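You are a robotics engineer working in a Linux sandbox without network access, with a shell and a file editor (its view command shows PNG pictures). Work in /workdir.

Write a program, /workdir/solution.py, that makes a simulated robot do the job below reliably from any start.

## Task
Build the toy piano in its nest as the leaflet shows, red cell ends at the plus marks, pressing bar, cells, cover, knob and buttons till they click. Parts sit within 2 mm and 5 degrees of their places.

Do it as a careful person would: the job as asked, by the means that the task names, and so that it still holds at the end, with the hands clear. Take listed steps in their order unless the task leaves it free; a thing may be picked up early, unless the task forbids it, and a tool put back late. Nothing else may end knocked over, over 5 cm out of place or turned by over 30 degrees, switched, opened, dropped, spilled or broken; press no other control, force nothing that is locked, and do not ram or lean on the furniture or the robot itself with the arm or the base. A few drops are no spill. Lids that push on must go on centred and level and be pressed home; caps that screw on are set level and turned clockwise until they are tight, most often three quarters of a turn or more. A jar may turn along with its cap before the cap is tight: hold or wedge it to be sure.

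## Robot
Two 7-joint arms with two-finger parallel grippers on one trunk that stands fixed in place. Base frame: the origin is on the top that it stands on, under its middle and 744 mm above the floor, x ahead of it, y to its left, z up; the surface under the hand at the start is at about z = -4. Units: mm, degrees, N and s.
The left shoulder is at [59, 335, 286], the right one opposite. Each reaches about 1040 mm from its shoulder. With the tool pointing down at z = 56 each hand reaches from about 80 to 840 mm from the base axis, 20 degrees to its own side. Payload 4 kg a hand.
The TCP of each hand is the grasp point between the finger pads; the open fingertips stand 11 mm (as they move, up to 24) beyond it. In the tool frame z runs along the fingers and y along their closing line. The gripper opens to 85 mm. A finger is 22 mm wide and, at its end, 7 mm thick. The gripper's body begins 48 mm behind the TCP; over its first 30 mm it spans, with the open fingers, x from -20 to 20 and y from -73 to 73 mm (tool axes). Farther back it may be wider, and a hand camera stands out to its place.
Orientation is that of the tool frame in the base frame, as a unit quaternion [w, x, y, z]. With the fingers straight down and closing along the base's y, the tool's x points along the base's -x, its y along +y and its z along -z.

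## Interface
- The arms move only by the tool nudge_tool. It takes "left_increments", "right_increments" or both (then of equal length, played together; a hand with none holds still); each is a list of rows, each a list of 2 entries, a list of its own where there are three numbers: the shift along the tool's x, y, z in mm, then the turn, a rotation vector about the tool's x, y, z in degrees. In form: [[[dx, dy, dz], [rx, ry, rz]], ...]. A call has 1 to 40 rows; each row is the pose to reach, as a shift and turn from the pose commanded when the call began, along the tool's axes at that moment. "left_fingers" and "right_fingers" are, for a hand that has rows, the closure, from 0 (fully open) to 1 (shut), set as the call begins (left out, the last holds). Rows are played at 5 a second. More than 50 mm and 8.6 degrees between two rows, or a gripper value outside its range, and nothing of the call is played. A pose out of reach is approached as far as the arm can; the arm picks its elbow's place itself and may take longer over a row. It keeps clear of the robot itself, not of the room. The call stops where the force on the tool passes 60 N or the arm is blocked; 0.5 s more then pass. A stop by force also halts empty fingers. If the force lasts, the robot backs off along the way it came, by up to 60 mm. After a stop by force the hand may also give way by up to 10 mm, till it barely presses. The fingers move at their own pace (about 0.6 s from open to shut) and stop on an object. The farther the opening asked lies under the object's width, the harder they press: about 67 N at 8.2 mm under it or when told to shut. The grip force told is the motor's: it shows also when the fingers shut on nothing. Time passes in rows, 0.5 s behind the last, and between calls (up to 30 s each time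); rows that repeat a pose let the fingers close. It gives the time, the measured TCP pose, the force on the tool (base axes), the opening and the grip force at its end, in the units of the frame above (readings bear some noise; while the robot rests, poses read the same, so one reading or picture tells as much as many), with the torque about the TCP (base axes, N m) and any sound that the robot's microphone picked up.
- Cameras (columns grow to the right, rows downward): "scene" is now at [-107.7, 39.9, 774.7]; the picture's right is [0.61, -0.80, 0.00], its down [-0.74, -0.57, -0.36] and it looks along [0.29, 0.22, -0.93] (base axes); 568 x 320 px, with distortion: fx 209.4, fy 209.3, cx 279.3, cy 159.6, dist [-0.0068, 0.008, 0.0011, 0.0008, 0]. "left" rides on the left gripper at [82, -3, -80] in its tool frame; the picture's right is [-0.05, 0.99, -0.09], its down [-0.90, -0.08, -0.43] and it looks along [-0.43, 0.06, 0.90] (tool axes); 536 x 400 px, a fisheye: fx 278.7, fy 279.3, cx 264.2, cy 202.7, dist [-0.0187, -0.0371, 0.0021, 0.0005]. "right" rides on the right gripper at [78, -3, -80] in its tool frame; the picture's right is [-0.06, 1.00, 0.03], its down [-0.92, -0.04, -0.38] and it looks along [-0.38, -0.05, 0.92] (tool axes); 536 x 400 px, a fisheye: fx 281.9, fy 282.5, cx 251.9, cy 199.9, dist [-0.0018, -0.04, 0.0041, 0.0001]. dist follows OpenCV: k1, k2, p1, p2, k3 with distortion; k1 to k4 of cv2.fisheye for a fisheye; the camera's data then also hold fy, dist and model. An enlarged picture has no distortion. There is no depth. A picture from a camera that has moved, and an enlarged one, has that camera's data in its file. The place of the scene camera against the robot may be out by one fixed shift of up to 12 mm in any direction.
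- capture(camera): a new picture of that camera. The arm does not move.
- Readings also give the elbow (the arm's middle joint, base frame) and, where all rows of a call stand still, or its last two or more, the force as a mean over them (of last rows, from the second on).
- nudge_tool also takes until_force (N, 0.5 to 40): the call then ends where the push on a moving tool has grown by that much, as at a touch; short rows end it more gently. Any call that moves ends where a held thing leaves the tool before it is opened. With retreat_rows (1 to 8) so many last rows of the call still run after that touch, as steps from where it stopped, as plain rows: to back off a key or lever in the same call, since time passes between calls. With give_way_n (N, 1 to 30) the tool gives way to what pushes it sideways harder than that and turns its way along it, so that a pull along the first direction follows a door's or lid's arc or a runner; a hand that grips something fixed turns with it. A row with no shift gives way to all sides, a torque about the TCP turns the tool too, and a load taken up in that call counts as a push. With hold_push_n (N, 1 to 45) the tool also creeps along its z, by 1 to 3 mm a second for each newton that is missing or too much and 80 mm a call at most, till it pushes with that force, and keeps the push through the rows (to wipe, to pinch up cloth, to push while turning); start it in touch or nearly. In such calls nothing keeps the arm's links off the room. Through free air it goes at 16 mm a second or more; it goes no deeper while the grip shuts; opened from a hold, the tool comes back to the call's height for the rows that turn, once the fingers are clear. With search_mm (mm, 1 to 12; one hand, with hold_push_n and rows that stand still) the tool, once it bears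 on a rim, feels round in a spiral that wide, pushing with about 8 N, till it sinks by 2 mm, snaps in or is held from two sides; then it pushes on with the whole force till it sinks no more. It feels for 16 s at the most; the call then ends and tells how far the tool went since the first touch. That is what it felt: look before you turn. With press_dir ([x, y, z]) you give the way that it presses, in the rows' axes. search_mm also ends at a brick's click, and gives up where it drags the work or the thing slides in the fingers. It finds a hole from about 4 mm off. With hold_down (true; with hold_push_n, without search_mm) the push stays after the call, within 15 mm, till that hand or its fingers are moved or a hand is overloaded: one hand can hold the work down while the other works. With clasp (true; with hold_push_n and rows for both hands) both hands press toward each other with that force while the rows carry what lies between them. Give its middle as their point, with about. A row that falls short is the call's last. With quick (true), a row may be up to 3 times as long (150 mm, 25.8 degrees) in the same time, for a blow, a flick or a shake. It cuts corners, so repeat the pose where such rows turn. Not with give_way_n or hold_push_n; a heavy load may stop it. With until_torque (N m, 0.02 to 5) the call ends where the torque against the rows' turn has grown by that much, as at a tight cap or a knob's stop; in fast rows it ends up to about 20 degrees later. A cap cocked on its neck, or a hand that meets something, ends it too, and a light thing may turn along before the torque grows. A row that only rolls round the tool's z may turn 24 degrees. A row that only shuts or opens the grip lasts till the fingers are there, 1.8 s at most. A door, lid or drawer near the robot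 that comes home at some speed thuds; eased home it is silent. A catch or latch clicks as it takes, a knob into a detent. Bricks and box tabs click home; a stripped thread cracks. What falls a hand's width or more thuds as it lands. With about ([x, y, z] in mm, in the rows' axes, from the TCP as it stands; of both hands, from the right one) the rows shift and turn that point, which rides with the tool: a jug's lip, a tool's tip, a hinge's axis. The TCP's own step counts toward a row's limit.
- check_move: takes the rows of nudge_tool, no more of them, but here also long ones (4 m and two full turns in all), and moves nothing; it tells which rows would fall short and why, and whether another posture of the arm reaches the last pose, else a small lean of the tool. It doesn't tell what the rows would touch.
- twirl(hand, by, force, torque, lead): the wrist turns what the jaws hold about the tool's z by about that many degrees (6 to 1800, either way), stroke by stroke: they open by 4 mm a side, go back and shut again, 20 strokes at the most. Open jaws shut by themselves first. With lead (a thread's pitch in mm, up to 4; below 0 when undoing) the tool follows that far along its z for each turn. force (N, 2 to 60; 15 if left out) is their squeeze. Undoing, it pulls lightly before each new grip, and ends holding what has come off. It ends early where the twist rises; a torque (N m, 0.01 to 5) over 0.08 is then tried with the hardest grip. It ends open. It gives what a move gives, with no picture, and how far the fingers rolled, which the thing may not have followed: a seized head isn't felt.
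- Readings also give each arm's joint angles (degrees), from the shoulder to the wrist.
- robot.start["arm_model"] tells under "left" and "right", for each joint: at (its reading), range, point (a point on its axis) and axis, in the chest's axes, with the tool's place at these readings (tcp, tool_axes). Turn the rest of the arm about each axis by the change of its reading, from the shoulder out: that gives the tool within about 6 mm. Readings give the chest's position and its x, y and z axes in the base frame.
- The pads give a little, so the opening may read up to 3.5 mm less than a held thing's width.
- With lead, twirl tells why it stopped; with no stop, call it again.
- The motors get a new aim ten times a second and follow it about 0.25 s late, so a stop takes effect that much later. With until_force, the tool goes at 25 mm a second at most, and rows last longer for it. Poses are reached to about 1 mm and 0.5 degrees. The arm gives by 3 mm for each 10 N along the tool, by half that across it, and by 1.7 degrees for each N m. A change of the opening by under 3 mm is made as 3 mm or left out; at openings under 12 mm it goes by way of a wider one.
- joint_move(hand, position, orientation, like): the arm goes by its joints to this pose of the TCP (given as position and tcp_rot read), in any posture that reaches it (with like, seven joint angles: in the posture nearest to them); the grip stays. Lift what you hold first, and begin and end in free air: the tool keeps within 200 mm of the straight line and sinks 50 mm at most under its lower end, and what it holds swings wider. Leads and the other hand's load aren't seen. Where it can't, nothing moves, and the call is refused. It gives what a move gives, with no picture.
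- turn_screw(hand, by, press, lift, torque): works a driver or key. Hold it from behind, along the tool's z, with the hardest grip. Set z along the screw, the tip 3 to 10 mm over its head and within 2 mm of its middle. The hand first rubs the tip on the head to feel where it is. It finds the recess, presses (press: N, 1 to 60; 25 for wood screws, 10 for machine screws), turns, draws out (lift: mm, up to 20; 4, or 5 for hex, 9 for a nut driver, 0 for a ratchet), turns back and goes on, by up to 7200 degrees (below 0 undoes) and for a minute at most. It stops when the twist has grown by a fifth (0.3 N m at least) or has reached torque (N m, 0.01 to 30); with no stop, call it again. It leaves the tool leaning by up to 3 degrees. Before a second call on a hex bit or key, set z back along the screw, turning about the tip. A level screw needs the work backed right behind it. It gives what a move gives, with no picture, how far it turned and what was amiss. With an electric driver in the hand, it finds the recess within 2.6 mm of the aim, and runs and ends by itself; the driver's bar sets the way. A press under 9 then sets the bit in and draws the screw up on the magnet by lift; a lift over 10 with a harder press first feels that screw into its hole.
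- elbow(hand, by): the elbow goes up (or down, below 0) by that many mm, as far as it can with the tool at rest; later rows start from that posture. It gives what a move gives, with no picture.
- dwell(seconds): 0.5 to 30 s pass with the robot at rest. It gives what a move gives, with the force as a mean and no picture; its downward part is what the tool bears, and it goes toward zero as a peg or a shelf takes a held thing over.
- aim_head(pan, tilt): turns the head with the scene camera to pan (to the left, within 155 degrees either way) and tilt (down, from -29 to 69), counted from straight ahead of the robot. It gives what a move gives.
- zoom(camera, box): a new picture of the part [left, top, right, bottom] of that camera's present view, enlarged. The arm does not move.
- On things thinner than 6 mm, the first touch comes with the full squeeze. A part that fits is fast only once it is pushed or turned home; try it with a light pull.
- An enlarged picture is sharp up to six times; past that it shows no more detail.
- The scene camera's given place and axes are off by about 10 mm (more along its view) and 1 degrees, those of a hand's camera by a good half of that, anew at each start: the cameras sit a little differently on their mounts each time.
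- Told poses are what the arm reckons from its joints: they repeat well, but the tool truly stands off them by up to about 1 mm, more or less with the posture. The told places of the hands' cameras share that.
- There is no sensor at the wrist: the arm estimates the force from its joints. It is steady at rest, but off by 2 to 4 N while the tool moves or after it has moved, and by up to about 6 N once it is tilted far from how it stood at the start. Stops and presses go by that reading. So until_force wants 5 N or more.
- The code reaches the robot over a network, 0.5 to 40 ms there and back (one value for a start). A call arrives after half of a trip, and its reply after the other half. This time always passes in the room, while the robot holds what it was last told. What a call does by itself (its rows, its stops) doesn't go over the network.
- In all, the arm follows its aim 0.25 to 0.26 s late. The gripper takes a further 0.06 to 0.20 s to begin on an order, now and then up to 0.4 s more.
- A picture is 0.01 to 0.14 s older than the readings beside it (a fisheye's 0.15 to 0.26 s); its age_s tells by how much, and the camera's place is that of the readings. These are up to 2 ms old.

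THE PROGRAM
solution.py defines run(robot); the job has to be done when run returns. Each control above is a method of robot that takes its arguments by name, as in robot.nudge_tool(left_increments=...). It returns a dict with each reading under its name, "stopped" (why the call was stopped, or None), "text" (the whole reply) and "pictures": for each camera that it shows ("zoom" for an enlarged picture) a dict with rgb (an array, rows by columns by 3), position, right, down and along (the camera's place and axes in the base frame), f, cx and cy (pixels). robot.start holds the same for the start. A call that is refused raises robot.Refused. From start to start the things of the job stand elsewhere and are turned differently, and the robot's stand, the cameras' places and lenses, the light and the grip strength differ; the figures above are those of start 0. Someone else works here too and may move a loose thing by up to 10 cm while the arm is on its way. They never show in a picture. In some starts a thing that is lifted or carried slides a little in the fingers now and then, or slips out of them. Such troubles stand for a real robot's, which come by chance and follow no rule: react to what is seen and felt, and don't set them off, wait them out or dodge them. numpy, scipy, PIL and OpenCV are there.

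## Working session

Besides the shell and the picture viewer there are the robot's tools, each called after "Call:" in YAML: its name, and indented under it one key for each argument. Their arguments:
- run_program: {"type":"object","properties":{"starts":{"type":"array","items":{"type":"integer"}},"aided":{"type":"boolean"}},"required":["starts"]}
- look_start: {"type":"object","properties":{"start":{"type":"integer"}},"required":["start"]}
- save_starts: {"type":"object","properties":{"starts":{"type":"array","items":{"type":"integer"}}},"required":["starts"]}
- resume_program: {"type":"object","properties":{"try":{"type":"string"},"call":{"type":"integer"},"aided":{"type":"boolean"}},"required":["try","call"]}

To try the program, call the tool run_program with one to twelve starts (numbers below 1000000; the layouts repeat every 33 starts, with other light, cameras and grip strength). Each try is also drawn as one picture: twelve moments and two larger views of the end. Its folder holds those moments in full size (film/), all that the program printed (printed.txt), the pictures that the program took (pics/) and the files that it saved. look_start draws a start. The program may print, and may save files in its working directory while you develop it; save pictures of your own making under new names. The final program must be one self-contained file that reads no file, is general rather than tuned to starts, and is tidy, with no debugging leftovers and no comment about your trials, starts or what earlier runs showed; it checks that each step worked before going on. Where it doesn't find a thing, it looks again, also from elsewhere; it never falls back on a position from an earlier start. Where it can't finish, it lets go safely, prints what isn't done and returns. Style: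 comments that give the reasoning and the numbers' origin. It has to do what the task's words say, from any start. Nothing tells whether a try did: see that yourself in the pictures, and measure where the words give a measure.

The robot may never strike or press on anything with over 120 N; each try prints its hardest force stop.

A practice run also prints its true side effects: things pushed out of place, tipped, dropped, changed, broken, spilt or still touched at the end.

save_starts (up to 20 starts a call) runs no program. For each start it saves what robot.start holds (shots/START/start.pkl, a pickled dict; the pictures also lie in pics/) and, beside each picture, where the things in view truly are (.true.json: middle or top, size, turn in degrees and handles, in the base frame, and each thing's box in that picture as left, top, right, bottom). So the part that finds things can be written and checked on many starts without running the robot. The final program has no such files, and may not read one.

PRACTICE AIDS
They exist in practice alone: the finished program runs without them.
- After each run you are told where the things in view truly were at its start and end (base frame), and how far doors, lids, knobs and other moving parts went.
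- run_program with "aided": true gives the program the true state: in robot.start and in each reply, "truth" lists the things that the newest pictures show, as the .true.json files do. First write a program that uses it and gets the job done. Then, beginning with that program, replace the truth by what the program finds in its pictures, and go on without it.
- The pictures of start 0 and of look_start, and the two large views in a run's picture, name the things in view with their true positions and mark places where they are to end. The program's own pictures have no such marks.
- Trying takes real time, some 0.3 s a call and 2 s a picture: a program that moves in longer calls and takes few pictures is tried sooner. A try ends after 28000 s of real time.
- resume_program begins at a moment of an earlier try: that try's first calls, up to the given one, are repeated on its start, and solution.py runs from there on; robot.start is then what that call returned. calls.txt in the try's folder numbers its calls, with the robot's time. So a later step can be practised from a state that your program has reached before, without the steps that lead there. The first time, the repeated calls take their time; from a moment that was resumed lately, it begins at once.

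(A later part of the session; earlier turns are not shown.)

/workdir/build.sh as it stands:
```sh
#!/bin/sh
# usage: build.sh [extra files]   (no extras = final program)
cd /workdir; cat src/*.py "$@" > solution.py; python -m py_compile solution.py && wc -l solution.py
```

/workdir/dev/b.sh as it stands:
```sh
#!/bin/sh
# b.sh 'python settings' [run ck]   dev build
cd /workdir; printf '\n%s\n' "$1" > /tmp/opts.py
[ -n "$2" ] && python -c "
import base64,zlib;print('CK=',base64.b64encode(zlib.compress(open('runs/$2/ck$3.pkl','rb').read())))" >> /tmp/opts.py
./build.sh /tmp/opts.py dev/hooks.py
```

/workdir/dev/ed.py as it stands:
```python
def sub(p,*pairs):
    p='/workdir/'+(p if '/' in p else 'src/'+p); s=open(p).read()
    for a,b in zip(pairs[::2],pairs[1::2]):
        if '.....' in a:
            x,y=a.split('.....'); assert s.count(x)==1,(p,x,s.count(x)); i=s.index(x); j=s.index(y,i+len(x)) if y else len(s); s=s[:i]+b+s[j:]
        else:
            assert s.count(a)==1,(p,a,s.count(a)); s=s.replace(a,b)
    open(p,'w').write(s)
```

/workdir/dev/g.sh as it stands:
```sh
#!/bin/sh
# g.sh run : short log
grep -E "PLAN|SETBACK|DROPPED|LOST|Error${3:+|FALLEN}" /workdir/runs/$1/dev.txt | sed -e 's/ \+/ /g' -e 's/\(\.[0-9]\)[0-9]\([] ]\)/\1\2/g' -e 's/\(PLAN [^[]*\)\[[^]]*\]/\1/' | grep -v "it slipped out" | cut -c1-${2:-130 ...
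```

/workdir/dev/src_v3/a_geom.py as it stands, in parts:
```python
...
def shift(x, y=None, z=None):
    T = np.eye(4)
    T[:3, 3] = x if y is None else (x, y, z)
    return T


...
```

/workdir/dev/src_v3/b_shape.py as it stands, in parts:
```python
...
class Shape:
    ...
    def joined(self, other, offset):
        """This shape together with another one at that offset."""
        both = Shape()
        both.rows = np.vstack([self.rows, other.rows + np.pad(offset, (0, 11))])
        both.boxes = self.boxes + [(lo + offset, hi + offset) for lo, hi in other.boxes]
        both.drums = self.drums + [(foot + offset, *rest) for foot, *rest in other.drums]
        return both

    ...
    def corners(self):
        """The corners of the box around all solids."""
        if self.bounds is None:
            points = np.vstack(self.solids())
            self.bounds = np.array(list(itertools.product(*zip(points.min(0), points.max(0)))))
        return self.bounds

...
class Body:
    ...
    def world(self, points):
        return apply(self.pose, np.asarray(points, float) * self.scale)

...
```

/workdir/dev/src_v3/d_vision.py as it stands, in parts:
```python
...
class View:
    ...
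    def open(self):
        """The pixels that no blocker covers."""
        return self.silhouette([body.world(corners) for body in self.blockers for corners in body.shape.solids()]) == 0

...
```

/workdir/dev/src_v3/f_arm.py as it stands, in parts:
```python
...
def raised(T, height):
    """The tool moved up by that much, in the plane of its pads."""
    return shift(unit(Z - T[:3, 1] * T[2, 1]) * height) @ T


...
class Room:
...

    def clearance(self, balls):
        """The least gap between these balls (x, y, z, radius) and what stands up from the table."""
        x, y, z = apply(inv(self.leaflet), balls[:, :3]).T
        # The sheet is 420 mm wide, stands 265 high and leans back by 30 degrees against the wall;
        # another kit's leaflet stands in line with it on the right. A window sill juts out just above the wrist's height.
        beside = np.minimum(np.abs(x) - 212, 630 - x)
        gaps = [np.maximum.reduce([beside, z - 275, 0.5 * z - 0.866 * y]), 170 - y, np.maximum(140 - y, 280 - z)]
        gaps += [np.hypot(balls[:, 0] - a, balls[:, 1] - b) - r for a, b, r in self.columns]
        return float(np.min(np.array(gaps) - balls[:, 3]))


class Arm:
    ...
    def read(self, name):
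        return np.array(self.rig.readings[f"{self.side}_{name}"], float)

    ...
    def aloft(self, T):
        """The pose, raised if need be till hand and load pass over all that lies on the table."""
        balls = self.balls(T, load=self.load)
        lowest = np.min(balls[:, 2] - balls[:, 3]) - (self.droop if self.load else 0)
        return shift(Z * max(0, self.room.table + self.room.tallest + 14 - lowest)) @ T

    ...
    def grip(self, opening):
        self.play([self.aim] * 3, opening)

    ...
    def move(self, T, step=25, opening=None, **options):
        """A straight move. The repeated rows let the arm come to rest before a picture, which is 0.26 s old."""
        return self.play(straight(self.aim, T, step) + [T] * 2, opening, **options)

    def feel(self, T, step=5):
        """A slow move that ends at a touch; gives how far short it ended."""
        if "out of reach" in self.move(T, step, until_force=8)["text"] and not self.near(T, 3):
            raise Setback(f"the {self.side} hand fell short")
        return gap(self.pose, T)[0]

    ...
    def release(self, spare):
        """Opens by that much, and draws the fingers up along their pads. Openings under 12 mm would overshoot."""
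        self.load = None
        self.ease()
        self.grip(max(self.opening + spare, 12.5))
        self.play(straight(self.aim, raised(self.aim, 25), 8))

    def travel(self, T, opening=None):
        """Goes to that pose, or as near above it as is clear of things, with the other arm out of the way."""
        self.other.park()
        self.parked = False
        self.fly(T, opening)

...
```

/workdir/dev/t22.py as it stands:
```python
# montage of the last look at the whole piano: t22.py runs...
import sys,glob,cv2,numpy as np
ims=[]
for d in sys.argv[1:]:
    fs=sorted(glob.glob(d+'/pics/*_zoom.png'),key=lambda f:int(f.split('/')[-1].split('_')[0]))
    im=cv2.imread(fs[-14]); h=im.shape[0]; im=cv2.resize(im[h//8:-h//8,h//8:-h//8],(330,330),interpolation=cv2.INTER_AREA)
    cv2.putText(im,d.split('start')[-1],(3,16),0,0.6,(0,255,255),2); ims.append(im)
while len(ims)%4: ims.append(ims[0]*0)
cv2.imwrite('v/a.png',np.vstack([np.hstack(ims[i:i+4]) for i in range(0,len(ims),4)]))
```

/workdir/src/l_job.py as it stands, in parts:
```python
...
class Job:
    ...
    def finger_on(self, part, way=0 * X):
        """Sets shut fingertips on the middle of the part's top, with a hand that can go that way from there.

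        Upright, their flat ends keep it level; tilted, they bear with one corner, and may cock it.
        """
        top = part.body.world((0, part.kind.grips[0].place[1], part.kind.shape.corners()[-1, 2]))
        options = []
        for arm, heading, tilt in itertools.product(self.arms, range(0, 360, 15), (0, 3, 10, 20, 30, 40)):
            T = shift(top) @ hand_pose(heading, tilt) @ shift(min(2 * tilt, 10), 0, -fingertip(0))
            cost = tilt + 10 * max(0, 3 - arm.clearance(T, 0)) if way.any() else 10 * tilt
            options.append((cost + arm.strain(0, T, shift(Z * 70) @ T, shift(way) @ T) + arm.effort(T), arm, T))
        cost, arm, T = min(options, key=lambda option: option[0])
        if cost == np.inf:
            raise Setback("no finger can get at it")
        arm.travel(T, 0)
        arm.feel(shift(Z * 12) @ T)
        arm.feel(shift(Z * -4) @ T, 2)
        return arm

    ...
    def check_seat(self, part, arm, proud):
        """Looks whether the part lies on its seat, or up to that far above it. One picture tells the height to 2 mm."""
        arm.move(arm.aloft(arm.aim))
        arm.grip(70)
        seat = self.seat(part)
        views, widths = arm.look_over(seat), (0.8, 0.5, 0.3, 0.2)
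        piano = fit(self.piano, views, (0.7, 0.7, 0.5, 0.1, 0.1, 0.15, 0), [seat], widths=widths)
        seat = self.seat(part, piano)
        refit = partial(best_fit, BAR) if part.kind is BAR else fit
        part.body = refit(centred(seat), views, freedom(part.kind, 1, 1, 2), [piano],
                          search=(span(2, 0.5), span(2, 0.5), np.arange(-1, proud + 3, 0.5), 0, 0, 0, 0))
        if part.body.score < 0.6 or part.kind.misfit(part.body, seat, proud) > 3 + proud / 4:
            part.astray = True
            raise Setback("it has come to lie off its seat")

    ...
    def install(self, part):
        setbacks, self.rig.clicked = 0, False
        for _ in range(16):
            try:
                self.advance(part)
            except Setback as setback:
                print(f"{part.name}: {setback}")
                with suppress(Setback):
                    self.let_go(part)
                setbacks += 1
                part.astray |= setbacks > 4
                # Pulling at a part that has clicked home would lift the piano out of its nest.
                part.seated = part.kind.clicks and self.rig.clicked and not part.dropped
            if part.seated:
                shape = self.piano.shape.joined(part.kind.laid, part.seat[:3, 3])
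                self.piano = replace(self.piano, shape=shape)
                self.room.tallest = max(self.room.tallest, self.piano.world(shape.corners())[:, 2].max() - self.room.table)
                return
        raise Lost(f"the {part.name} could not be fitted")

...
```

```bash
cd /workdir && cat > /tmp/e.py <<'E'
exec(open('/workdir/dev/ed.py').read())
sub('l_job.py','''        arm.travel(T, 0)
        arm.feel(shift(Z * 12) @ T)''','''        arm.travel(shift(Z * 12) @ T, 0)
        arm.feel(shift(Z * 12) @ T)''','''        arm.move(arm.aloft(arm.aim))
        arm.grip(70)
        seat = self.seat(part)
''','''        seat = self.seat(part)
        self.room.allow_for(seat)
        arm.move(arm.aloft(arm.aim))
        arm.grip(70)
''','''                shape = self.piano.shape.joined(part.kind.laid, part.seat[:3, 3])
                self.piano = replace(self.piano, shape=shape)
                self.room.tallest = max(self.room.tallest, self.piano.world(shape.corners())[:, 2].max() - self.room.table)
''','''                self.piano = replace(self.piano, shape=self.piano.shape.joined(part.kind.laid, part.seat[:3, 3]))
                self.room.allow_for(self.piano)
''')
sub('f_arm.py','''    def clearance(self, balls):
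        """The least gap''','''    def allow_for(self, body):
        self.tallest = max(self.tallest, body.world(body.shape.corners())[:, 2].max() - self.table)

    def clearance(self, balls):
        """The least gap''','''raised(self.aim, 25), 8))''','''raised(self.aim, 28), 8))''')
E
python /tmp/e.py; ./build.sh; cat > dev/s.sh <<'E'
#!/bin/sh
# s.sh runprefix : oddities in the logs
for d in /workdir/runs/$1*; do echo "== $(basename $d) $(tail -1 $d/dev.txt)"; grep -E "STOP|REFUSED" $d/dev.txt | grep -v "changed by as much\|held thing left" | sed -e 's/ q \[[^]]*\]//' -e "s/, 'press_dir[^}]*//" -e 's/ \+/ /g' -e 's/stopped in row//' | cut -c1-${2:-200}; done
E
chmod +x dev/s.sh; dev/s.sh 066 190
```

```text
2887 solution.py
== 066_start277 1241.0 END cpu 90 views 213
== 066_start278 1740.0 END cpu 168 views 266
1022.5 c541 nudge r press<press_till_click<insert 6 {'hold_push_n': 25.0} p [320.6, 22.2, 58.4] F [0.5, 2.5, 0.8] o 13.6 32.8 STOP  3 (right hand): the force on the tool passed its limit at 
== 066_start279 1349.1 END cpu 104 views 230
== 066_start280 1566.5 END cpu 111 views 222
== 066_start281 1496.5 END cpu 125 views 232
== 066_start282 1092.6 END cpu 84 views 205
== 066_start283 1105.7 END cpu 82 views 208
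== 066_start284 1076.9 END cpu 89 views 210
== 066_start285 1224.6 END cpu 87 views 211
== 066_start286 1178.0 END cpu 91 views 206
== 066_start287 1008.9 END cpu 127 views 97
```

```bash
cd /workdir && dev/b.sh 'pass'
```

```text
3034 solution.py
```

Call:
run_program:
  starts: [287,288,289,290,291,292,293,294,295,296,297,298]
  aided: true

```text
start 287: the program ran to its end; ended at 1210 s after 705 calls; force stops 0; side effects: none; picture: runs/067_start287/film.png
truly, at the start (base frame, mm): contact board middle [406.0, 284.0, 12.0], turned -94.0 degrees; dome strip middle [461.0, 289.0, 14.0], turned -86.0 degrees; red piano key middle [164.0, 602.0, 8.0], turned 81.0 degrees; orange piano key middle [128.0, 197.0, 4.0], turned -153.0 degrees; yellow piano key middle [308.0, 667.0, 8.0], turned -86.0 degrees; green piano key middle [324.0, 546.0, 8.0], turned -31.0 degrees; teal piano key middle [163.0, 491.0, 8.0], turned -96.0 degrees; blue piano key middle [143.0, 684.0, 8.0], turned -101.0 degrees; purple piano key middle [306.0, 617.0, 8.0], turned 96.0 degrees; pink piano key middle [437.0, 579.0, 4.0], turned 19.0 degrees; large speaker middle [535.0, 13.0, 4.0], turned 68.0 degrees; key bar middle [509.0, 274.0, 15.0], turned 100.0 degrees; dry cell middle [381.0, 126.0, 5.0], turned 177.0 degrees; dry cell middle [411.0, -60.0, 11.0], turned -135.0 degrees; dry cell middle [313.0, -71.0, 5.0], turned -122.0 degrees; piano cover middle [165.0, -75.0, 21.0], turned -77.0 degrees
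truly, at the end (base frame, mm): contact board middle [218.0, 273.0, 11.0], turned -86.0 degrees; dome strip middle [219.0, 273.0, 17.0], turned -86.0 degrees; red piano key middle [240.0, 373.0, 28.0], turned -86.0 degrees; orange piano key middle [242.0, 345.0, 28.0], turned -86.0 degrees; yellow piano key middle [243.0, 317.0, 28.0], turned -86.0 degrees; green piano key middle [246.0, 288.0, 28.0], turned -86.0 degrees; teal piano key middle [248.0, 261.0, 28.0], turned -86.0 degrees; blue piano key middle [249.0, 232.0, 28.0], turned -86.0 degrees; purple piano key middle [251.0, 205.0, 28.0], turned -86.0 degrees; pink piano key middle [253.0, 176.0, 28.0], turned -86.0 degrees; large speaker middle [323.0, 376.0, 15.0], turned 117.0 degrees; key bar middle [291.0, 278.0, 38.0], turned 94.0 degrees; dry cell middle [333.0, 262.0, 19.0], turned -86.0 degrees; dry cell middle [330.0, 317.0, 19.0], turned -86.0 degrees; dry cell middle [337.0, 208.0, 19.0], turned -86.0 degrees; piano cover middle [311.0, 279.0, 47.0], turned -86.0 degrees
The piano is built.

start 288: the program ran to its end; ended at 1388 s after 785 calls; force stops 0; side effects: none; picture: runs/067_start288/film.png
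truly, at the start (base frame, mm): contact board middle [391.0, -198.0, 13.0], turned 102.0 degrees; dome strip middle [443.0, -194.0, 14.0], turned -87.0 degrees; red piano key middle [388.0, 25.0, 10.0], turned -84.0 degrees; orange piano key middle [206.0, 148.0, 10.0], turned 127.0 degrees; yellow piano key middle [93.0, 124.0, 6.0], turned -160.0 degrees; green piano key middle [242.0, 67.0, 10.0], turned 112.0 degrees; teal piano key middle [544.0, 89.0, 6.0], turned 56.0 degrees; blue piano key middle [302.0, 223.0, 10.0], turned -106.0 degrees; purple piano key middle [210.0, 12.0, 10.0], turned -97.0 degrees; pink piano key middle [367.0, 148.0, 10.0], turned 67.0 degrees; large speaker middle [465.0, -384.0, 12.0], turned 60.0 degrees; key bar middle [497.0, -195.0, 17.0], turned 90.0 degrees; dry cell middle [354.0, -432.0, 16.0], turned -78.0 degrees; dry cell middle [373.0, -520.0, 16.0], turned -78.0 degrees; dry cell middle [344.0, -671.0, 6.0], turned -101.0 degrees; piano cover middle [94.0, -524.0, 23.0], turned 20.0 degrees
truly, at the end (base frame, mm): contact board middle [199.0, -206.0, 13.0], turned 93.0 degrees; dome strip middle [199.0, -206.0, 19.0], turned 93.0 degrees; red piano key middle [223.0, -104.0, 30.0], turned -88.0 degrees; orange piano key middle [225.0, -133.0, 30.0], turned -87.0 degrees; yellow piano key middle [225.0, -161.0, 30.0], turned -87.0 degrees; green piano key middle [226.0, -190.0, 30.0], turned -87.0 degrees; teal piano key middle [228.0, -219.0, 30.0], turned -87.0 degrees; blue piano key middle [229.0, -247.0, 30.0], turned -88.0 degrees; purple piano key middle [230.0, -276.0, 30.0], turned -87.0 degrees; pink piano key middle [231.0, -305.0, 30.0], turned -87.0 degrees; large speaker middle [308.0, -103.0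, 17.0], turned 18.0 degrees; key bar middle [273.0, -202.0, 41.0], turned 92.0 degrees; dry cell middle [315.0, -219.0, 21.0], turned -88.0 degrees; dry cell middle [318.0, -274.0, 21.0], turned -88.0 degrees; dry cell middle [313.0, -164.0, 22.0], turned -87.0 degrees; piano cover middle [293.0, -202.0, 50.0], turned -88.0 degrees
blue key: it has come to lie off its seat
cell 2: it does not lie as it was seen
cell 2: it is not where it was thought to be
The piano is built.

start 289: the program ran to its end; ended at 1381 s after 762 calls; force stops 0; side effects: none; picture: runs/067_start289/film.png
truly, at the start (base frame, mm): contact board middle [386.0, 377.0, 8.0], turned -71.0 degrees; dome strip middle [437.0, 388.0, 9.0], turned -82.0 degrees; red piano key middle [15.0, 494.0, 0.0], turned 149.0 degrees; orange piano key middle [204.0, 652.0, 4.0], turned 78.0 degrees; yellow piano key middle [233.0, 781.0, 4.0], turned 109.0 degrees; green piano key middle [354.0, 767.0, 4.0], turned -161.0 degrees; teal piano key middle [360.0, 661.0, 4.0], turned -102.0 degrees; blue piano key middle [339.0, 605.0, 4.0], turned 76.0 degrees; purple piano key middle [483.0, 712.0, 0.0], turned -140.0 degrees; pink piano key middle [239.0, 722.0, 4.0], turned 72.0 degrees; large speaker middle [543.0, 112.0, -1.0], turned 82.0 degrees; key bar middle [491.0, 388.0, 11.0], turned 98.0 degrees; dry cell middle [375.0, 175.0, 10.0], turned -89.0 degrees; dry cell middle [415.0, 85.0, 6.0], turned 103.0 degrees; dry cell middle [367.0, -95.0, 0.0], turned -88.0 degrees; piano cover middle [235.0, 44.0, 16.0], turned -73.0 degrees
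truly, at the end (base frame, mm): contact board middle [203.0, 370.0, 7.0], turned -81.0 degrees; dome strip middle [203.0, 370.0, 12.0], turned -81.0 degrees; red piano key middle [214.0, 471.0, 24.0], turned -81.0 degrees; orange piano key middle [219.0, 444.0, 24.0], turned -81.0 degrees; yellow piano key middle [223.0, 416.0, 24.0], turned -81.0 degrees; green piano key middle [228.0, 389.0, 24.0], turned -81.0 degrees; teal piano key middle [232.0, 361.0, 24.0], turned -81.0 degrees; blue piano key middle [236.0, 333.0, 24.0], turned -81.0 degrees; purple piano key middle [241.0, 306.0, 24.0], turned -81.0 degrees; pink piano key middle [245.0, 278.0, 23.0], turned -81.0 degrees; large speaker middle [297.0, 482.0, 10.0], turned 134.0 degrees; key bar middle [273.0, 382.0, 34.0], turned -81.0 degrees; dry cell middle [308.0, 424.0, 15.0], turned -82.0 degrees; dry cell middle [317.0, 371.0, 15.0], turned -81.0 degrees; dry cell middle [325.0, 317.0, 15.0], turned -80.0 degrees; piano cover middle [293.0, 385.0, 43.0], turned -81.0 degrees
red key: the right hand has no free way
orange key: it does not lie as it was seen
The piano is built.

start 290: the program ran to its end; ended at 1079 s after 655 calls; force stops 0; side effects: none; picture: runs/067_start290/film.png
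truly, at the start (base frame, mm): contact board middle [476.0, 310.0, 4.0], turned 90.0 degrees; dome strip middle [527.0, 300.0, 6.0], turned -97.0 degrees; red piano key middle [614.0, 589.0, -2.0], turned 179.0 degrees; orange piano key middle [286.0, 704.0, 1.0], turned -121.0 degrees; yellow piano key middle [405.0, 700.0, 1.0], turned -75.0 degrees; green piano key middle [204.0, 616.0, 1.0], turned -91.0 degrees; teal piano key middle [318.0, 548.0, 1.0], turned -108.0 degrees; blue piano key middle [240.0, 674.0, 1.0], turned 70.0 degrees; purple piano key middle [289.0, 789.0, 1.0], turned -95.0 degrees; pink piano key middle [340.0, 631.0, 1.0], turned 105.0 degrees; large speaker middle [589.0, -97.0, -3.0], turned 15.0 degrees; key bar middle [564.0, 299.0, 8.0], turned 79.0 degrees; dry cell middle [355.0, 109.0, -2.0], turned 44.0 degrees; dry cell middle [343.0, 26.0, -2.0], turned 57.0 degrees; dry cell middle [408.0, -48.0, 4.0], turned 177.0 degrees; piano cover middle [175.0, 40.0, 14.0], turned -97.0 degrees
truly, at the end (base frame, mm): contact board middle [286.0, 328.0, 4.0], turned 83.0 degrees; dome strip middle [286.0, 328.0, 10.0], turned -97.0 degrees; red piano key middle [325.0, 422.0, 21.0], turned -97.0 degrees; orange piano key middle [322.0, 394.0, 21.0], turned -97.0 degrees; yellow piano key middle [319.0, 366.0, 21.0], turned -97.0 degrees; green piano key middle [316.0, 339.0, 21.0], turned -98.0 degrees; teal piano key middle [312.0, 311.0, 21.0], turned -97.0 degrees; blue piano key middle [309.0, 283.0, 21.0], turned -97.0 degrees; purple piano key middle [306.0, 255.0, 21.0], turned -97.0 degrees; pink piano key middle [303.0, 227.0, 21.0], turned -97.0 degrees; large speaker middle [408.0, 411.0, 9.0], turned 54.0 degrees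; key bar middle [358.0, 320.0, 31.0], turned 84.0 degrees; dry cell middle [390.0, 243.0, 13.0], turned -97.0 degrees; dry cell middle [397.0, 297.0, 13.0], turned -97.0 degrees; dry cell middle [403.0, 351.0, 13.0], turned -97.0 degrees; piano cover middle [378.0, 317.0, 40.0], turned -97.0 degrees
The piano is built.

start 291: the program ran to its end; ended at 1111 s after 666 calls; force stops 0; side effects: none; picture: runs/067_start291/film.png
truly, at the start (base frame, mm): contact board middle [469.0, 302.0, 8.0], turned 80.0 degrees; dome strip middle [523.0, 295.0, 9.0], turned -98.0 degrees; red piano key middle [326.0, 553.0, 4.0], turned -87.0 degrees; orange piano key middle [440.0, 650.0, 4.0], turned -125.0 degrees; yellow piano key middle [447.0, 591.0, 4.0], turned -111.0 degrees; green piano key middle [199.0, 420.0, 0.0], turned 150.0 degrees; teal piano key middle [193.0, 572.0, 0.0], turned -16.0 degrees; blue piano key middle [457.0, 829.0, 0.0], turned 84.0 degrees; purple piano key middle [594.0, 679.0, 0.0], turned -24.0 degrees; pink piano key middle [463.0, 520.0, 4.0], turned -93.0 degrees; large speaker middle [606.0, 17.0, -1.0], turned -108.0 degrees; key bar middle [564.0, 293.0, 11.0], turned 80.0 degrees; dry cell middle [357.0, 122.0, 0.0], turned 39.0 degrees; dry cell middle [364.0, -28.0, 6.0], turned -61.0 degrees; dry cell middle [398.0, -148.0, 4.0], turned 61.0 degrees; piano cover middle [196.0, 20.0, 15.0], turned 113.0 degrees
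truly, at the end (base frame, mm): contact board middle [300.0, 333.0, 6.0], turned 82.0 degrees; dome strip middle [300.0, 333.0, 12.0], turned -98.0 degrees; red piano key middle [339.0, 420.0, 22.0], turned -98.0 degrees; orange piano key middle [336.0, 394.0, 22.0], turned -99.0 degrees; yellow piano key middle [332.0, 368.0, 22.0], turned -99.0 degrees; green piano key middle [328.0, 341.0, 22.0], turned -98.0 degrees; teal piano key middle [324.0, 315.0, 22.0], turned -99.0 degrees; blue piano key middle [321.0, 289.0, 22.0], turned -99.0 degrees; purple piano key middle [317.0, 263.0, 22.0], turned -99.0 degrees; pink piano key middle [313.0, 237.0, 22.0], turned -98.0 degrees; large speaker middle [417.0, 407.0, 10.0], turned 91.0 degrees; key bar middle [367.0, 322.0, 33.0], turned -98.0 degrees; dry cell middle [403.0, 300.0, 15.0], turned -99.0 degrees; dry cell middle [411.0, 351.0, 14.0], turned -98.0 degrees; dry cell middle [396.0, 250.0, 14.0], turned -98.0 degrees; piano cover middle [386.0, 320.0, 40.0], turned -98.0 degrees
The piano is built.

start 292: the program ran to its end; ended at 1172 s after 684 calls; force stops 0; side effects: none; picture: runs/067_start292/film.png
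truly, at the start (base frame, mm): contact board middle [446.0, -112.0, 11.0], turned -80.0 degrees; dome strip middle [492.0, -102.0, 12.0], turned -74.0 degrees; red piano key middle [246.0, 327.0, 4.0], turned 92.0 degrees; orange piano key middle [242.0, 91.0, 8.0], turned 102.0 degrees; yellow piano key middle [367.0, 144.0, 8.0], turned -93.0 degrees; green piano key middle [346.0, 234.0, 8.0], turned -51.0 degrees; teal piano key middle [373.0, 71.0, 8.0], turned 106.0 degrees; blue piano key middle [237.0, 44.0, 8.0], turned 105.0 degrees; purple piano key middle [210.0, 142.0, 8.0], turned 84.0 degrees; pink piano key middle [511.0, 189.0, 4.0], turned -100.0 degrees; large speaker middle [605.0, -439.0, 9.0], turned -104.0 degrees; key bar middle [527.0, -88.0, 14.0], turned 105.0 degrees; dry cell middle [487.0, -356.0, 10.0], turned -21.0 degrees; dry cell middle [482.0, -470.0, 14.0], turned -76.0 degrees; dry cell middle [418.0, -603.0, 4.0], turned 50.0 degrees; piano cover middle [284.0, -491.0, 21.0], turned -156.0 degrees
truly, at the end (base frame, mm): contact board middle [265.0, -178.0, 11.0], turned 104.0 degrees; dome strip middle [264.0, -178.0, 17.0], turned -76.0 degrees; red piano key middle [268.0, -73.0, 28.0], turned -76.0 degrees; orange piano key middle [274.0, -101.0, 28.0], turned -76.0 degrees; yellow piano key middle [282.0, -129.0, 28.0], turned -75.0 degrees; green piano key middle [289.0, -156.0, 28.0], turned -76.0 degrees; teal piano key middle [296.0, -184.0, 28.0], turned -76.0 degrees; blue piano key middle [303.0, -212.0, 28.0], turned -75.0 degrees; purple piano key middle [310.0, -240.0, 28.0], turned -75.0 degrees; pink piano key middle [317.0, -268.0, 28.0], turned -76.0 degrees; large speaker middle [350.0, -55.0,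 14.0], turned -105.0 degrees; key bar middle [336.0, -159.0, 38.0], turned -76.0 degrees; dry cell middle [381.0, -167.0, 20.0], turned -76.0 degrees; dry cell middle [368.0, -113.0, 20.0], turned -76.0 degrees; piano cover middle [356.0, -154.0, 48.0], turned -76.0 degrees; volume knob middle [388.0, -245.0, 55.0], turned 70.0 degrees
dome strip: it slipped out of the fingers
red key: it does not lie as it was seen
red key: the right hand fell short
The piano is built.

start 293: the program ran to its end; ended at 1358 s after 745 calls; force stops 0; side effects: none; picture: runs/067_start293/film.png
truly, at the start (base frame, mm): contact board middle [347.0, 436.0, 10.0], turned 96.0 degrees; dome strip middle [398.0, 450.0, 11.0], turned -79.0 degrees; red piano key middle [124.0, 646.0, 7.0], turned -63.0 degrees; orange piano key middle [-61.0, 610.0, 3.0], turned -158.0 degrees; yellow piano key middle [412.0, 766.0, 3.0], turned -33.0 degrees; green piano key middle [-27.0, 491.0, 3.0], turned 68.0 degrees; teal piano key middle [274.0, 701.0, 7.0], turned -105.0 degrees; blue piano key middle [117.0, 742.0, 7.0], turned 174.0 degrees; purple piano key middle [279.0, 772.0, 7.0], turned -87.0 degrees; pink piano key middle [243.0, 836.0, 7.0], turned 61.0 degrees; large speaker middle [600.0, 30.0, 2.0], turned 68.0 degrees; key bar middle [446.0, 449.0, 13.0], turned 111.0 degrees; dry cell middle [402.0, 209.0, 8.0], turned 149.0 degrees; dry cell middle [271.0, 78.0, 3.0], turned -58.0 degrees; dry cell middle [365.0, -63.0, 3.0], turned -144.0 degrees; piano cover middle [182.0, 88.0, 18.0], turned -75.0 degrees
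truly, at the end (base frame, mm): contact board middle [164.0, 404.0, 9.0], turned 101.0 degrees; dome strip middle [164.0, 404.0, 14.0], turned -79.0 degrees; red piano key middle [172.0, 499.0, 25.0], turned -79.0 degrees; orange piano key middle [177.0, 474.0, 25.0], turned -79.0 degrees; yellow piano key middle [182.0, 448.0, 25.0], turned -79.0 degrees; green piano key middle [187.0, 422.0, 25.0], turned -79.0 degrees; teal piano key middle [192.0, 396.0, 25.0], turned -79.0 degrees; blue piano key middle [197.0, 371.0, 25.0], turned -79.0 degrees; purple piano key middle [202.0, 345.0, 25.0], turned -79.0 degrees; pink piano key middle [207.0, 320.0, 25.0], turned -79.0 degrees; large speaker middle [249.0, 512.0, 12.0], turned -100.0 degrees; key bar middle [230.0, 417.0, 34.0], turned 101.0 degrees; dry cell middle [261.0, 458.0, 17.0], turned -78.0 degrees; dry cell middle [271.0, 408.0, 17.0], turned -78.0 degrees; piano cover middle [248.0, 421.0, 42.0], turned -79.0 degrees; volume knob middle [273.0, 336.0, 49.0], turned -174.0 degrees
cover: it slipped out of the fingers
The piano is built.

start 294: the program ran to its end; ended at 1128 s after 667 calls; force stops 0; side effects: none; picture: runs/067_start294/film.png
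truly, at the start (base frame, mm): contact board middle [470.0, 140.0, 11.0], turned 76.0 degrees; dome strip middle [519.0, 137.0, 12.0], turned -97.0 degrees; red piano key middle [341.0, 510.0, 7.0], turned 21.0 degrees; orange piano key middle [370.0, 349.0, 7.0], turned 98.0 degrees; yellow piano key middle [506.0, 360.0, 7.0], turned 101.0 degrees; green piano key middle [457.0, 431.0, 7.0], turned 149.0 degrees; teal piano key middle [544.0, 671.0, 3.0], turned -64.0 degrees; blue piano key middle [734.0, 372.0, 3.0], turned -114.0 degrees; purple piano key middle [372.0, 434.0, 7.0], turned -83.0 degrees; pink piano key middle [202.0, 350.0, 3.0], turned -179.0 degrees; large speaker middle [583.0, -174.0, 3.0], turned -117.0 degrees; key bar middle [575.0, 121.0, 14.0], turned 87.0 degrees; dry cell middle [436.0, -26.0, 3.0], turned 60.0 degrees; dry cell middle [389.0, -176.0, 13.0], turned 99.0 degrees; dry cell middle [358.0, -297.0, 3.0], turned 102.0 degrees; piano cover middle [196.0, -132.0, 19.0], turned -76.0 degrees
truly, at the end (base frame, mm): contact board middle [290.0, 173.0, 10.0], turned 82.0 degrees; dome strip middle [290.0, 173.0, 15.0], turned -98.0 degrees; red piano key middle [328.0, 261.0, 26.0], turned -98.0 degrees; orange piano key middle [325.0, 235.0, 26.0], turned -98.0 degrees; yellow piano key middle [322.0, 208.0, 26.0], turned -97.0 degrees; green piano key middle [318.0, 182.0, 26.0], turned -98.0 degrees; teal piano key middle [315.0, 156.0, 26.0], turned -98.0 degrees; blue piano key middle [311.0, 129.0, 26.0], turned -98.0 degrees; purple piano key middle [308.0, 103.0, 26.0], turned -98.0 degrees; pink piano key middle [304.0, 77.0, 26.0], turned -98.0 degrees; large speaker middle [407.0, 248.0, 13.0], turned 167.0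 degrees; key bar middle [358.0, 163.0, 35.0], turned -97.0 degrees; dry cell middle [401.0, 192.0, 18.0], turned -98.0 degrees; piano cover middle [377.0, 161.0, 44.0], turned -97.0 degrees; volume knob middle [373.0, 71.0, 51.0], turned 47.0 degrees; red tune button middle [351.0, 202.0, 51.0], turned -111.0 degrees
The piano is built.

start 295: the program ran to its end; ended at 1195 s after 699 calls; force stops 0; side effects: none; picture: runs/067_start295/film.png
truly, at the start (base frame, mm): contact board middle [464.0, 333.0, 13.0], turned 88.0 degrees; dome strip middle [508.0, 329.0, 14.0], turned -94.0 degrees; red piano key middle [54.0, 505.0, 6.0], turned 10.0 degrees; orange piano key middle [344.0, 619.0, 10.0], turned -83.0 degrees; yellow piano key middle [364.0, 828.0, 6.0], turned 74.0 degrees; green piano key middle [620.0, 703.0, 6.0], turned -34.0 degrees; teal piano key middle [314.0, 688.0, 10.0], turned 85.0 degrees; blue piano key middle [489.0, 730.0, 10.0], turned -168.0 degrees; purple piano key middle [632.0, 575.0, 6.0], turned 95.0 degrees; pink piano key middle [414.0, 574.0, 10.0], turned 82.0 degrees; large speaker middle [642.0, -96.0, 5.0], turned 98.0 degrees; key bar middle [570.0, 310.0, 11.0], turned 82.0 degrees; dry cell middle [378.0, 110.0, 11.0], turned -15.0 degrees; dry cell middle [382.0, 22.0, 15.0], turned -94.0 degrees; dry cell middle [351.0, -139.0, 6.0], turned 96.0 degrees; piano cover middle [223.0, 59.0, 22.0], turned 71.0 degrees
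truly, at the end (base frame, mm): contact board middle [269.0, 346.0, 12.0], turned 86.0 degrees; dome strip middle [268.0, 346.0, 18.0], turned -94.0 degrees; red piano key middle [303.0, 439.0, 29.0], turned -94.0 degrees; orange piano key middle [301.0, 412.0, 29.0], turned -94.0 degrees; yellow piano key middle [299.0, 385.0, 29.0], turned -95.0 degrees; green piano key middle [297.0, 358.0, 29.0], turned -95.0 degrees; teal piano key middle [294.0, 331.0, 29.0], turned -94.0 degrees; blue piano key middle [292.0, 304.0, 29.0], turned -95.0 degrees; purple piano key middle [290.0, 276.0, 29.0], turned -94.0 degrees; pink piano key middle [288.0, 249.0, 29.0], turned -94.0 degrees; large speaker middle [383.0, 431.0, 16.0], turned 2.0 degrees; key bar middle [338.0, 341.0, 38.0], turned 86.0 degrees; dry cell middle [376.0, 321.0, 20.0], turned -94.0 degrees; dry cell middle [380.0, 373.0, 21.0], turned -95.0 degrees; dry cell middle [373.0, 268.0, 20.0], turned -94.0 degrees; piano cover middle [357.0, 340.0, 47.0], turned -94.0 degrees
teal key: it does not lie as it was seen
The piano is built.

start 296: the program ran to its end; ended at 1349 s after 753 calls; force stops 0; side effects: none; picture: runs/067_start296/film.png
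truly, at the start (base frame, mm): contact board middle [440.0, 413.0, 11.0], turned 86.0 degrees; dome strip middle [488.0, 414.0, 12.0], turned -92.0 degrees; red piano key middle [455.0, 736.0, 8.0], turned 102.0 degrees; orange piano key middle [296.0, 673.0, 8.0], turned -117.0 degrees; yellow piano key middle [111.0, 676.0, 4.0], turned -21.0 degrees; green piano key middle [621.0, 687.0, 4.0], turned -66.0 degrees; teal piano key middle [302.0, 761.0, 8.0], turned -125.0 degrees; blue piano key middle [443.0, 653.0, 8.0], turned 87.0 degrees; purple piano key middle [445.0, 926.0, 4.0], turned -79.0 degrees; pink piano key middle [360.0, 806.0, 8.0], turned 70.0 degrees; large speaker middle [537.0, 98.0, 3.0], turned -31.0 degrees; key bar middle [542.0, 401.0, 14.0], turned 90.0 degrees; dry cell middle [389.0, 159.0, 10.0], turned -92.0 degrees; dry cell middle [355.0, 81.0, 14.0], turned -92.0 degrees; dry cell middle [352.0, -54.0, 10.0], turned 108.0 degrees; piano cover middle [142.0, 136.0, 21.0], turned -88.0 degrees
truly, at the end (base frame, mm): contact board middle [243.0, 421.0, 11.0], turned -92.0 degrees; dome strip middle [244.0, 421.0, 17.0], turned 88.0 degrees; red piano key middle [275.0, 521.0, 28.0], turned -91.0 degrees; orange piano key middle [274.0, 492.0, 28.0], turned -91.0 degrees; yellow piano key middle [274.0, 463.0, 28.0], turned -92.0 degrees; green piano key middle [272.0, 435.0, 28.0], turned -92.0 degrees; teal piano key middle [271.0, 406.0, 28.0], turned -92.0 degrees; blue piano key middle [271.0, 378.0, 28.0], turned -92.0 degrees; purple piano key middle [271.0, 349.0, 28.0], turned -91.0 degrees; pink piano key middle [270.0, 320.0, 28.0], turned -91.0 degrees; large speaker middle [360.0, 516.0, 14.0], turned 13.0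 degrees; key bar middle [317.0, 419.0, 38.0], turned 88.0 degrees; dry cell middle [359.0, 399.0, 19.0], turned -91.0 degrees; dry cell middle [360.0, 455.0, 19.0], turned -92.0 degrees; dry cell middle [358.0, 344.0, 19.0], turned -92.0 degrees; piano cover middle [338.0, 418.0, 47.0], turned -91.0 degrees
orange key: it does not lie as it was seen
orange key: it is not where it was thought to be
The piano is built.

start 297: the program ran to its end; ended at 1254 s after 706 calls; force stops 0; side effects: none; picture: runs/067_start297/film.png
truly, at the start (base frame, mm): contact board middle [411.0, 283.0, 10.0], turned -85.0 degrees; dome strip middle [462.0, 286.0, 11.0], turned -83.0 degrees; red piano key middle [267.0, 573.0, 7.0], turned 45.0 degrees; orange piano key middle [419.0, 451.0, 3.0], turned -76.0 degrees; yellow piano key middle [467.0, 601.0, 3.0], turned -117.0 degrees; green piano key middle [315.0, 653.0, 7.0], turned 74.0 degrees; teal piano key middle [305.0, 613.0, 7.0], turned 66.0 degrees; blue piano key middle [135.0, 551.0, 7.0], turned -141.0 degrees; purple piano key middle [199.0, 712.0, 7.0], turned 73.0 degrees; pink piano key middle [164.0, 669.0, 7.0], turned 80.0 degrees; large speaker middle [388.0, -220.0, 2.0], turned 126.0 degrees; key bar middle [504.0, 278.0, 13.0], turned 99.0 degrees; dry cell middle [415.0, 115.0, 9.0], turned -84.0 degrees; dry cell middle [384.0, -27.0, 13.0], turned -82.0 degrees; dry cell middle [454.0, -149.0, 9.0], turned -25.0 degrees; piano cover middle [168.0, -31.0, 20.0], turned -73.0 degrees
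truly, at the end (base frame, mm): contact board middle [220.0, 259.0, 10.0], turned 96.0 degrees; dome strip middle [220.0, 259.0, 16.0], turned -84.0 degrees; red piano key middle [237.0, 361.0, 27.0], turned -83.0 degrees; orange piano key middle [240.0, 333.0, 27.0], turned -84.0 degrees; yellow piano key middle [243.0, 305.0, 27.0], turned -84.0 degrees; green piano key middle [247.0, 276.0, 27.0], turned -84.0 degrees; teal piano key middle [250.0, 248.0, 27.0], turned -84.0 degrees; blue piano key middle [253.0, 219.0, 27.0], turned -83.0 degrees; purple piano key middle [257.0, 191.0, 27.0], turned -83.0 degrees; pink piano key middle [260.0, 162.0, 27.0], turned -83.0 degrees; large speaker middle [321.0, 369.0, 14.0], turned 57.0 degrees; key bar middle [293.0, 267.0, 38.0], turned -84.0 degrees; dry cell middle [343.0, 199.0, 19.0], turned -83.0 degrees; dry cell middle [337.0, 253.0, 19.0], turned -83.0 degrees; dry cell middle [331.0, 308.0, 19.0], turned -83.0 degrees; piano cover middle [314.0, 269.0, 47.0], turned -83.0 degrees
The piano is built.

start 298: the program ran to its end; ended at 1227 s after 707 calls; force stops 0; side effects: none; picture: runs/067_start298/film.png
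truly, at the start (base frame, mm): contact board middle [422.0, -24.0, 12.0], turned 100.0 degrees; dome strip middle [473.0, -27.0, 13.0], turned -89.0 degrees; red piano key middle [406.0, 323.0, 8.0], turned 139.0 degrees; orange piano key middle [101.0, 180.0, 4.0], turned 12.0 degrees; yellow piano key middle [263.0, 263.0, 8.0], turned 158.0 degrees; green piano key middle [364.0, 172.0, 8.0], turned -51.0 degrees; teal piano key middle [541.0, 241.0, 4.0], turned 147.0 degrees; blue piano key middle [333.0, 457.0, 4.0], turned 56.0 degrees; purple piano key middle [126.0, 7.0, 4.0], turned 170.0 degrees; pink piano key middle [320.0, 250.0, 8.0], turned 1.0 degrees; large speaker middle [573.0, -325.0, 3.0], turned 49.0 degrees; key bar middle [521.0, -46.0, 15.0], turned 85.0 degrees; dry cell middle [385.0, -215.0, 4.0], turned 161.0 degrees; dry cell middle [423.0, -379.0, 10.0], turned 176.0 degrees; dry cell middle [357.0, -517.0, 4.0], turned 125.0 degrees; piano cover middle [248.0, -384.0, 20.0], turned -86.0 degrees
truly, at the end (base frame, mm): contact board middle [241.0, -57.0, 11.0], turned -89.0 degrees; dome strip middle [241.0, -57.0, 16.0], turned 91.0 degrees; red piano key middle [267.0, 42.0, 28.0], turned -89.0 degrees; orange piano key middle [267.0, 14.0, 28.0], turned -89.0 degrees; yellow piano key middle [268.0, -14.0, 28.0], turned -89.0 degrees; green piano key middle [268.0, -42.0, 28.0], turned -89.0 degrees; teal piano key middle [269.0, -70.0, 28.0], turned -89.0 degrees; blue piano key middle [269.0, -98.0, 28.0], turned -89.0 degrees; purple piano key middle [270.0, -126.0, 28.0], turned -89.0 degrees; pink piano key middle [270.0, -154.0, 28.0], turned -89.0 degrees; large speaker middle [350.0, 41.0, 14.0], turned 98.0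 degrees; key bar middle [313.0, -55.0, 38.0], turned -89.0 degrees; dry cell middle [355.0, -127.0, 19.0], turned -89.0 degrees; dry cell middle [353.0, -19.0, 19.0], turned -89.0 degrees; dry cell middle [354.0, -73.0, 19.0], turned -89.0 degrees; piano cover middle [333.0, -55.0, 47.0], turned -89.0 degrees
speaker: it does not lie as it was seen
The piano is built.
```

```bash
cd /workdir && cat > dev/c.sh <<'E'
#!/bin/sh
# c.sh run 'pattern' before after [width]
f=/workdir/runs/$1/dev.txt
grep -v " view \| spot \| n [0-9][0-9] d " $f | grep -m1 -B$3 -A$4 "$2" | sed -e "s/, 'press_dir[^}]*//" -e "s/{'until_force': 8.0}//" -e 's/ \+/ /g' -e 's/stopped in row.*as much as.*/touch/' -e "${Q:-s/ q \[[^]]*\]//}" -e 's/ nudge//' | cut -c1-${5:-150}
E
chmod +x dev/c.sh; dev/s.sh 067 220 | grep -v "^=="; dev/c.sh 067_start288 "off its seat" 14 3; echo; Q=s/x/x/ dev/c.sh 067_start289 "no free way" 5 1 170; dev/g.sh 067_start289 | grep "red key"; echo;  Q=s/x/x/ dev/c.sh 067_start292 "fell short" 7 0 190; dev/g.sh 067_start292 | grep "red key"; python dev/t22.py runs/067_*
```

```text
 537.5 c298 l move<insert<advance 3 p [251.9, -246.0, 87.9] F [0.2, 0.8, 0.1] o 8.4 83.8 
 537.5 fit#377 best_fit<best_fit<measure [97, 98, 99] sc 0.90 n 412 d [ 0.76 -0.53 0.05] [ 0.48 -1.71 -0.63] s 1.024
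 537.5 fit#378 measure<insert<advance [97, 98, 99] sc 0.83 n 1728 d [1.35 0.57 0.51] [-0.03 0.01 0. ] s 1.024
 539.4 c302 l move<feel<insert 6 p [254.1, -247.6, 72.0] F [1.8, 0.1, 0.2] o 8.4 83.6 
 539.4 fit#382 best_fit<best_fit<measure [100, 101, 102] sc 0.90 n 426 d [-0.08 -0.04 -0.23] [-0.46 -0.35 0.01] s 1.024
 539.4 fit#383 measure<insert<advance [100, 101, 102] sc 0.86 n 1509 d [ 1.21 0.63 -0.42] [-0.02 -0.01 -0.01] s 1.024
 540.8 c306 l move<insert<advance 3 p [253.5, -248.0, 69.2] F [2.3, -1.1, 0.3] o 8.4 84.0 
 542.9 c307 l move<feel<insert 11 p [253.5, -248.1, 59.9] F [-0.3, -1.0, 1.0] o 8.4 83.8 STOP touch
 544.2 c308 l grip<release<insert 3 p [253.4, -248.0, 60.6] F [-0.2, -0.7, 0.9] o 12.8 0.1 
 545.5 c309 l release<insert<advance 4 p [253.2, -248.6, 88.5] F [-0.2, -0.4, 0.6] o 12.8 0.1 
 546.6 c310 l move<check_seat<advance 3 p [253.3, -248.6, 88.3] F [-0.3, -0.5, 0.7] o 12.8 0.0 
 548.4 c311 l grip<check_seat<advance 3 p [253.2, -248.6, 88.2] F [-0.2, -0.4, 0.7] o 70.0 0.1 
 548.4 fit#386 check_seat<advance<install [103, 104] sc 0.84 n 783 d [1.09 0.95 0.17] [ 0.02 -0.11 0.1 ] s 1.024
 548.4 fit#387 check_seat<advance<install [103, 104] sc 0.65 n 417 d [-0.38 -1.27 2.31] [ 1.62 -7.43 -0.49] s 1.024
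 548.4 SETBACK blue key: it has come to lie off its seat
 548.4 TRY ck313 blue key astray
 552.9 c314 l fly<park<travel 15 p [533.3, 187.1, 168.5] F [0.7, -2.3, 0.6] o 70.0 0.0 
 557.2 c315 l fly<park<travel 15 p [309.8, 591.1, 259.1] F [0.2, -2.2, 0.1] o 70.0 0.1 

 260.2 c133 r fly<park<travel 16 p [140.5, -783.3, 311.5] F [-1.2, -0.8, 0.1] o 70.0 0.0 q [-65, 21, 23, 80, -8, 80, 34] 
 264.8 c134 l fly<travel<look_from 20 p [-63.0, 464.6, 127.2] F [-0.7, 0.7, 1.3] o 85.2 0.0 q [-133, 10, 21, 142, -22, 42, 152] 
 264.8 fit#243 best_fit<best_fit<inspect [44] sc 0.87 n 310 d [-0.09 0.43 -1.72] [ 1.2 0.12 -0.04] s 1.000
 264.8 PLAN red key [ 15.03 494.46 -0.13] tilt 1 right Grip [ 0 -22] 8.1 270 30 55 sp8 loc [-152. -237. -4.] yaw -130 sl 10 lean 0 ('ASIDE', array([537.89, -63.3 , -6.28]
 271.1 c136 l fly<park<travel 20 p [140.0, 782.5, 309.8] F [0.2, -1.5, 0.1] o 85.2 0.1 q [-84, 21, -6, 80, 2, 79, 130] 
 271.1 SETBACK red key: the right hand has no free way
 271.1 TRY ck136 red key 
 264.8 PLAN red key  tilt 1 right Grip [ 0 -22] 8.1 270 30 55 sp8 loc [-152. -237. -4.] yaw -130 sl 10 lean 0 ('ASIDE', array([537
 271.1 SETBACK red key: the right hand has no free way
 277.1 PLAN red key  tilt 1 left Grip [ 0 -22] 8.1 90 30 69 sp8 loc [-152. -237. -4.] yaw -130 sl 10 lean 1 ('ASIDE', array([560. 
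 342.8 PLAN red key  tilt 2 left Grip [ 0 -72] 25.8 270 20 162 sp8 loc [421. 224. -4.] yaw 81 sl 5 lean 1 

 330.3 c150 r move<feel<take 7 p [231.5, 373.6, 51.8] F [-0.2, -0.4, 1.3] o 16.0 0.0 q [71, 68, -31, 47, 43, 65, -66] 
 330.3 fit#433 take<advance<install [48, 49] sc 0.82 n 666 d [ 0.27 0.14 -0.76] [ 0. -0. -0.] s 1.022
 330.3 fit#434 best_fit<best_fit<take [48, 49] sc 0.84 n 624 d [-0.15 -0.01 0.29] [0.5 0.68 0.08] s 1.022
 330.3 fit#435 best_fit<best_fit<second_opinion [48, 49] sc 0.83 n 664 d [ 0.04 0.07 -0.22] [ 0.63 -0.1 -0.1 ] s 1.022
 330.3 fit#436 take<advance<install [49] sc 0.91 n 337 d [ 0.1 -0.28 0.5 ] [ 0.17 -0.02 0.14] s 1.022
 332.0 c152 r move<feel<take 5 p [231.7, 374.4, 40.3] F [0.5, -0.2, 0.7] o 16.0 0.1 q [71, 69, -31, 44, 43, 66, -64] 
 333.5 c153 r move<feel<take 7 p [231.7, 374.0, 30.4] F [0.4, 0.7, 0.1] o 16.0 0.0 q [71, 70, -30, 45, 43, 65, -65] {'right hand out of reach, approached as far as the arm can': 'row 5 (row 
 333.5 SETBACK red key: the right hand fell short
 313.3 PLAN red key  tilt 2 right Grip [ 0 -22] 8.1 270 0 0 sp8 loc [-483. 33. -3.] yaw 168 sl -0 lean -1 
 319.2 SETBACK red key: it does not lie as it was seen
 324.0 PLAN red key  tilt 1 right Grip [ 0 -22] 8.1 270 13 42 sp8 loc [-539. 55. -4.] yaw -161 sl 4 lean -0 
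 333.5 SETBACK red key: the right hand fell short
 353.3 PLAN red key  tilt 1 left Grip [ 0 -22] 8.1 90 20 45 sp8 loc [-539. 56. -3.] yaw -161 sl 6 lean -0 
```

View /workdir/v/a.png

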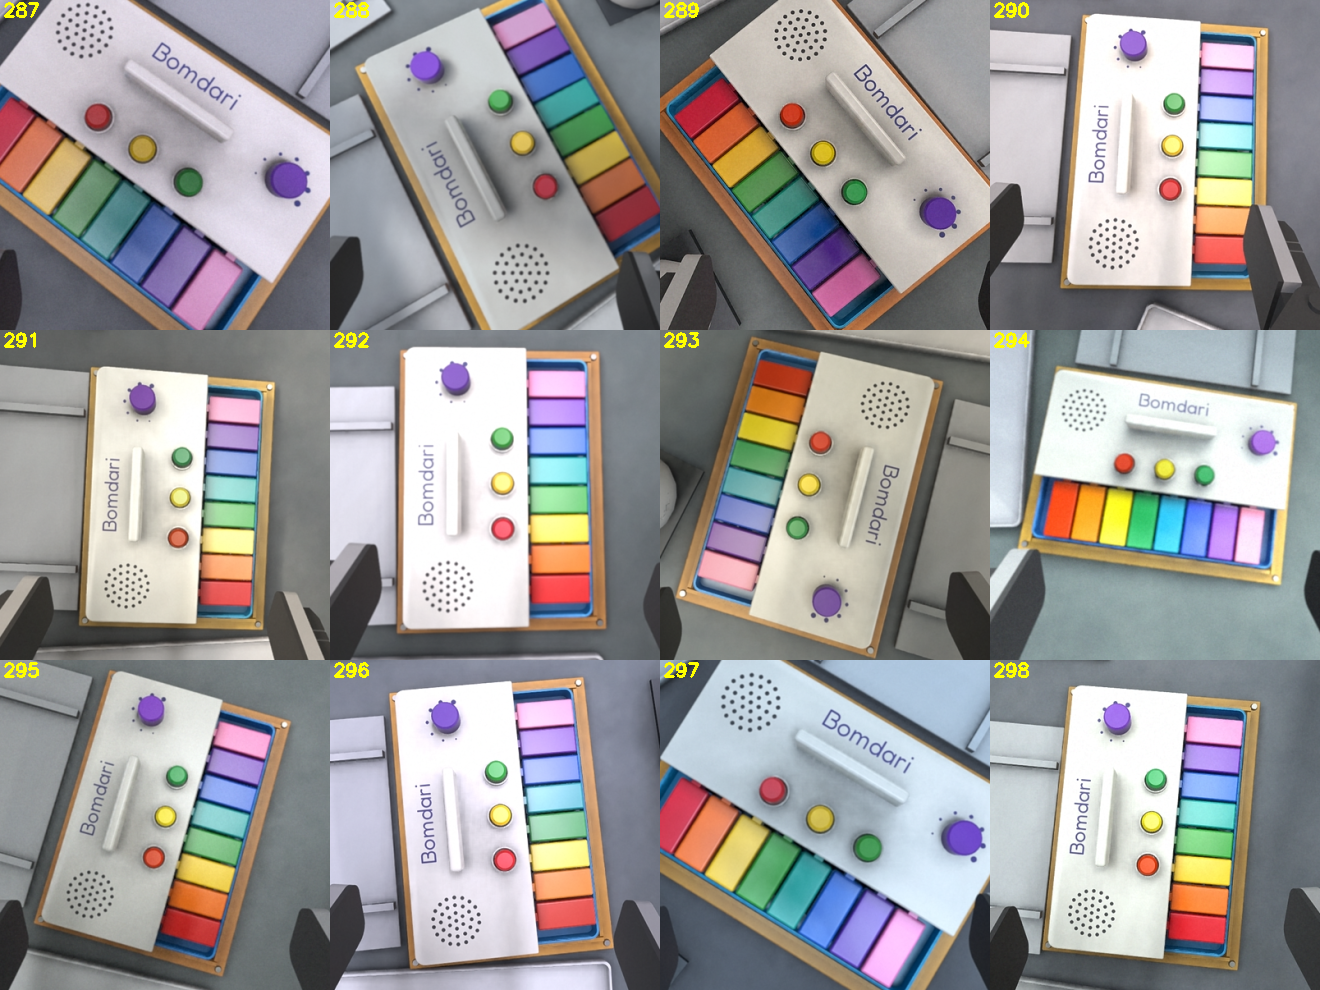

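```bash
cd /workdir && rm -rf dev/src_v3 && cp -r src dev/src_v3 && cat src/*.py > dev/final_v3.py && dev/b.sh 'DROPS=["speaker","cell","red button","green button","knob","teal key"]; SHARE=(0.8,1.05); GOON=1'
```

```text
3034 solution.py
```

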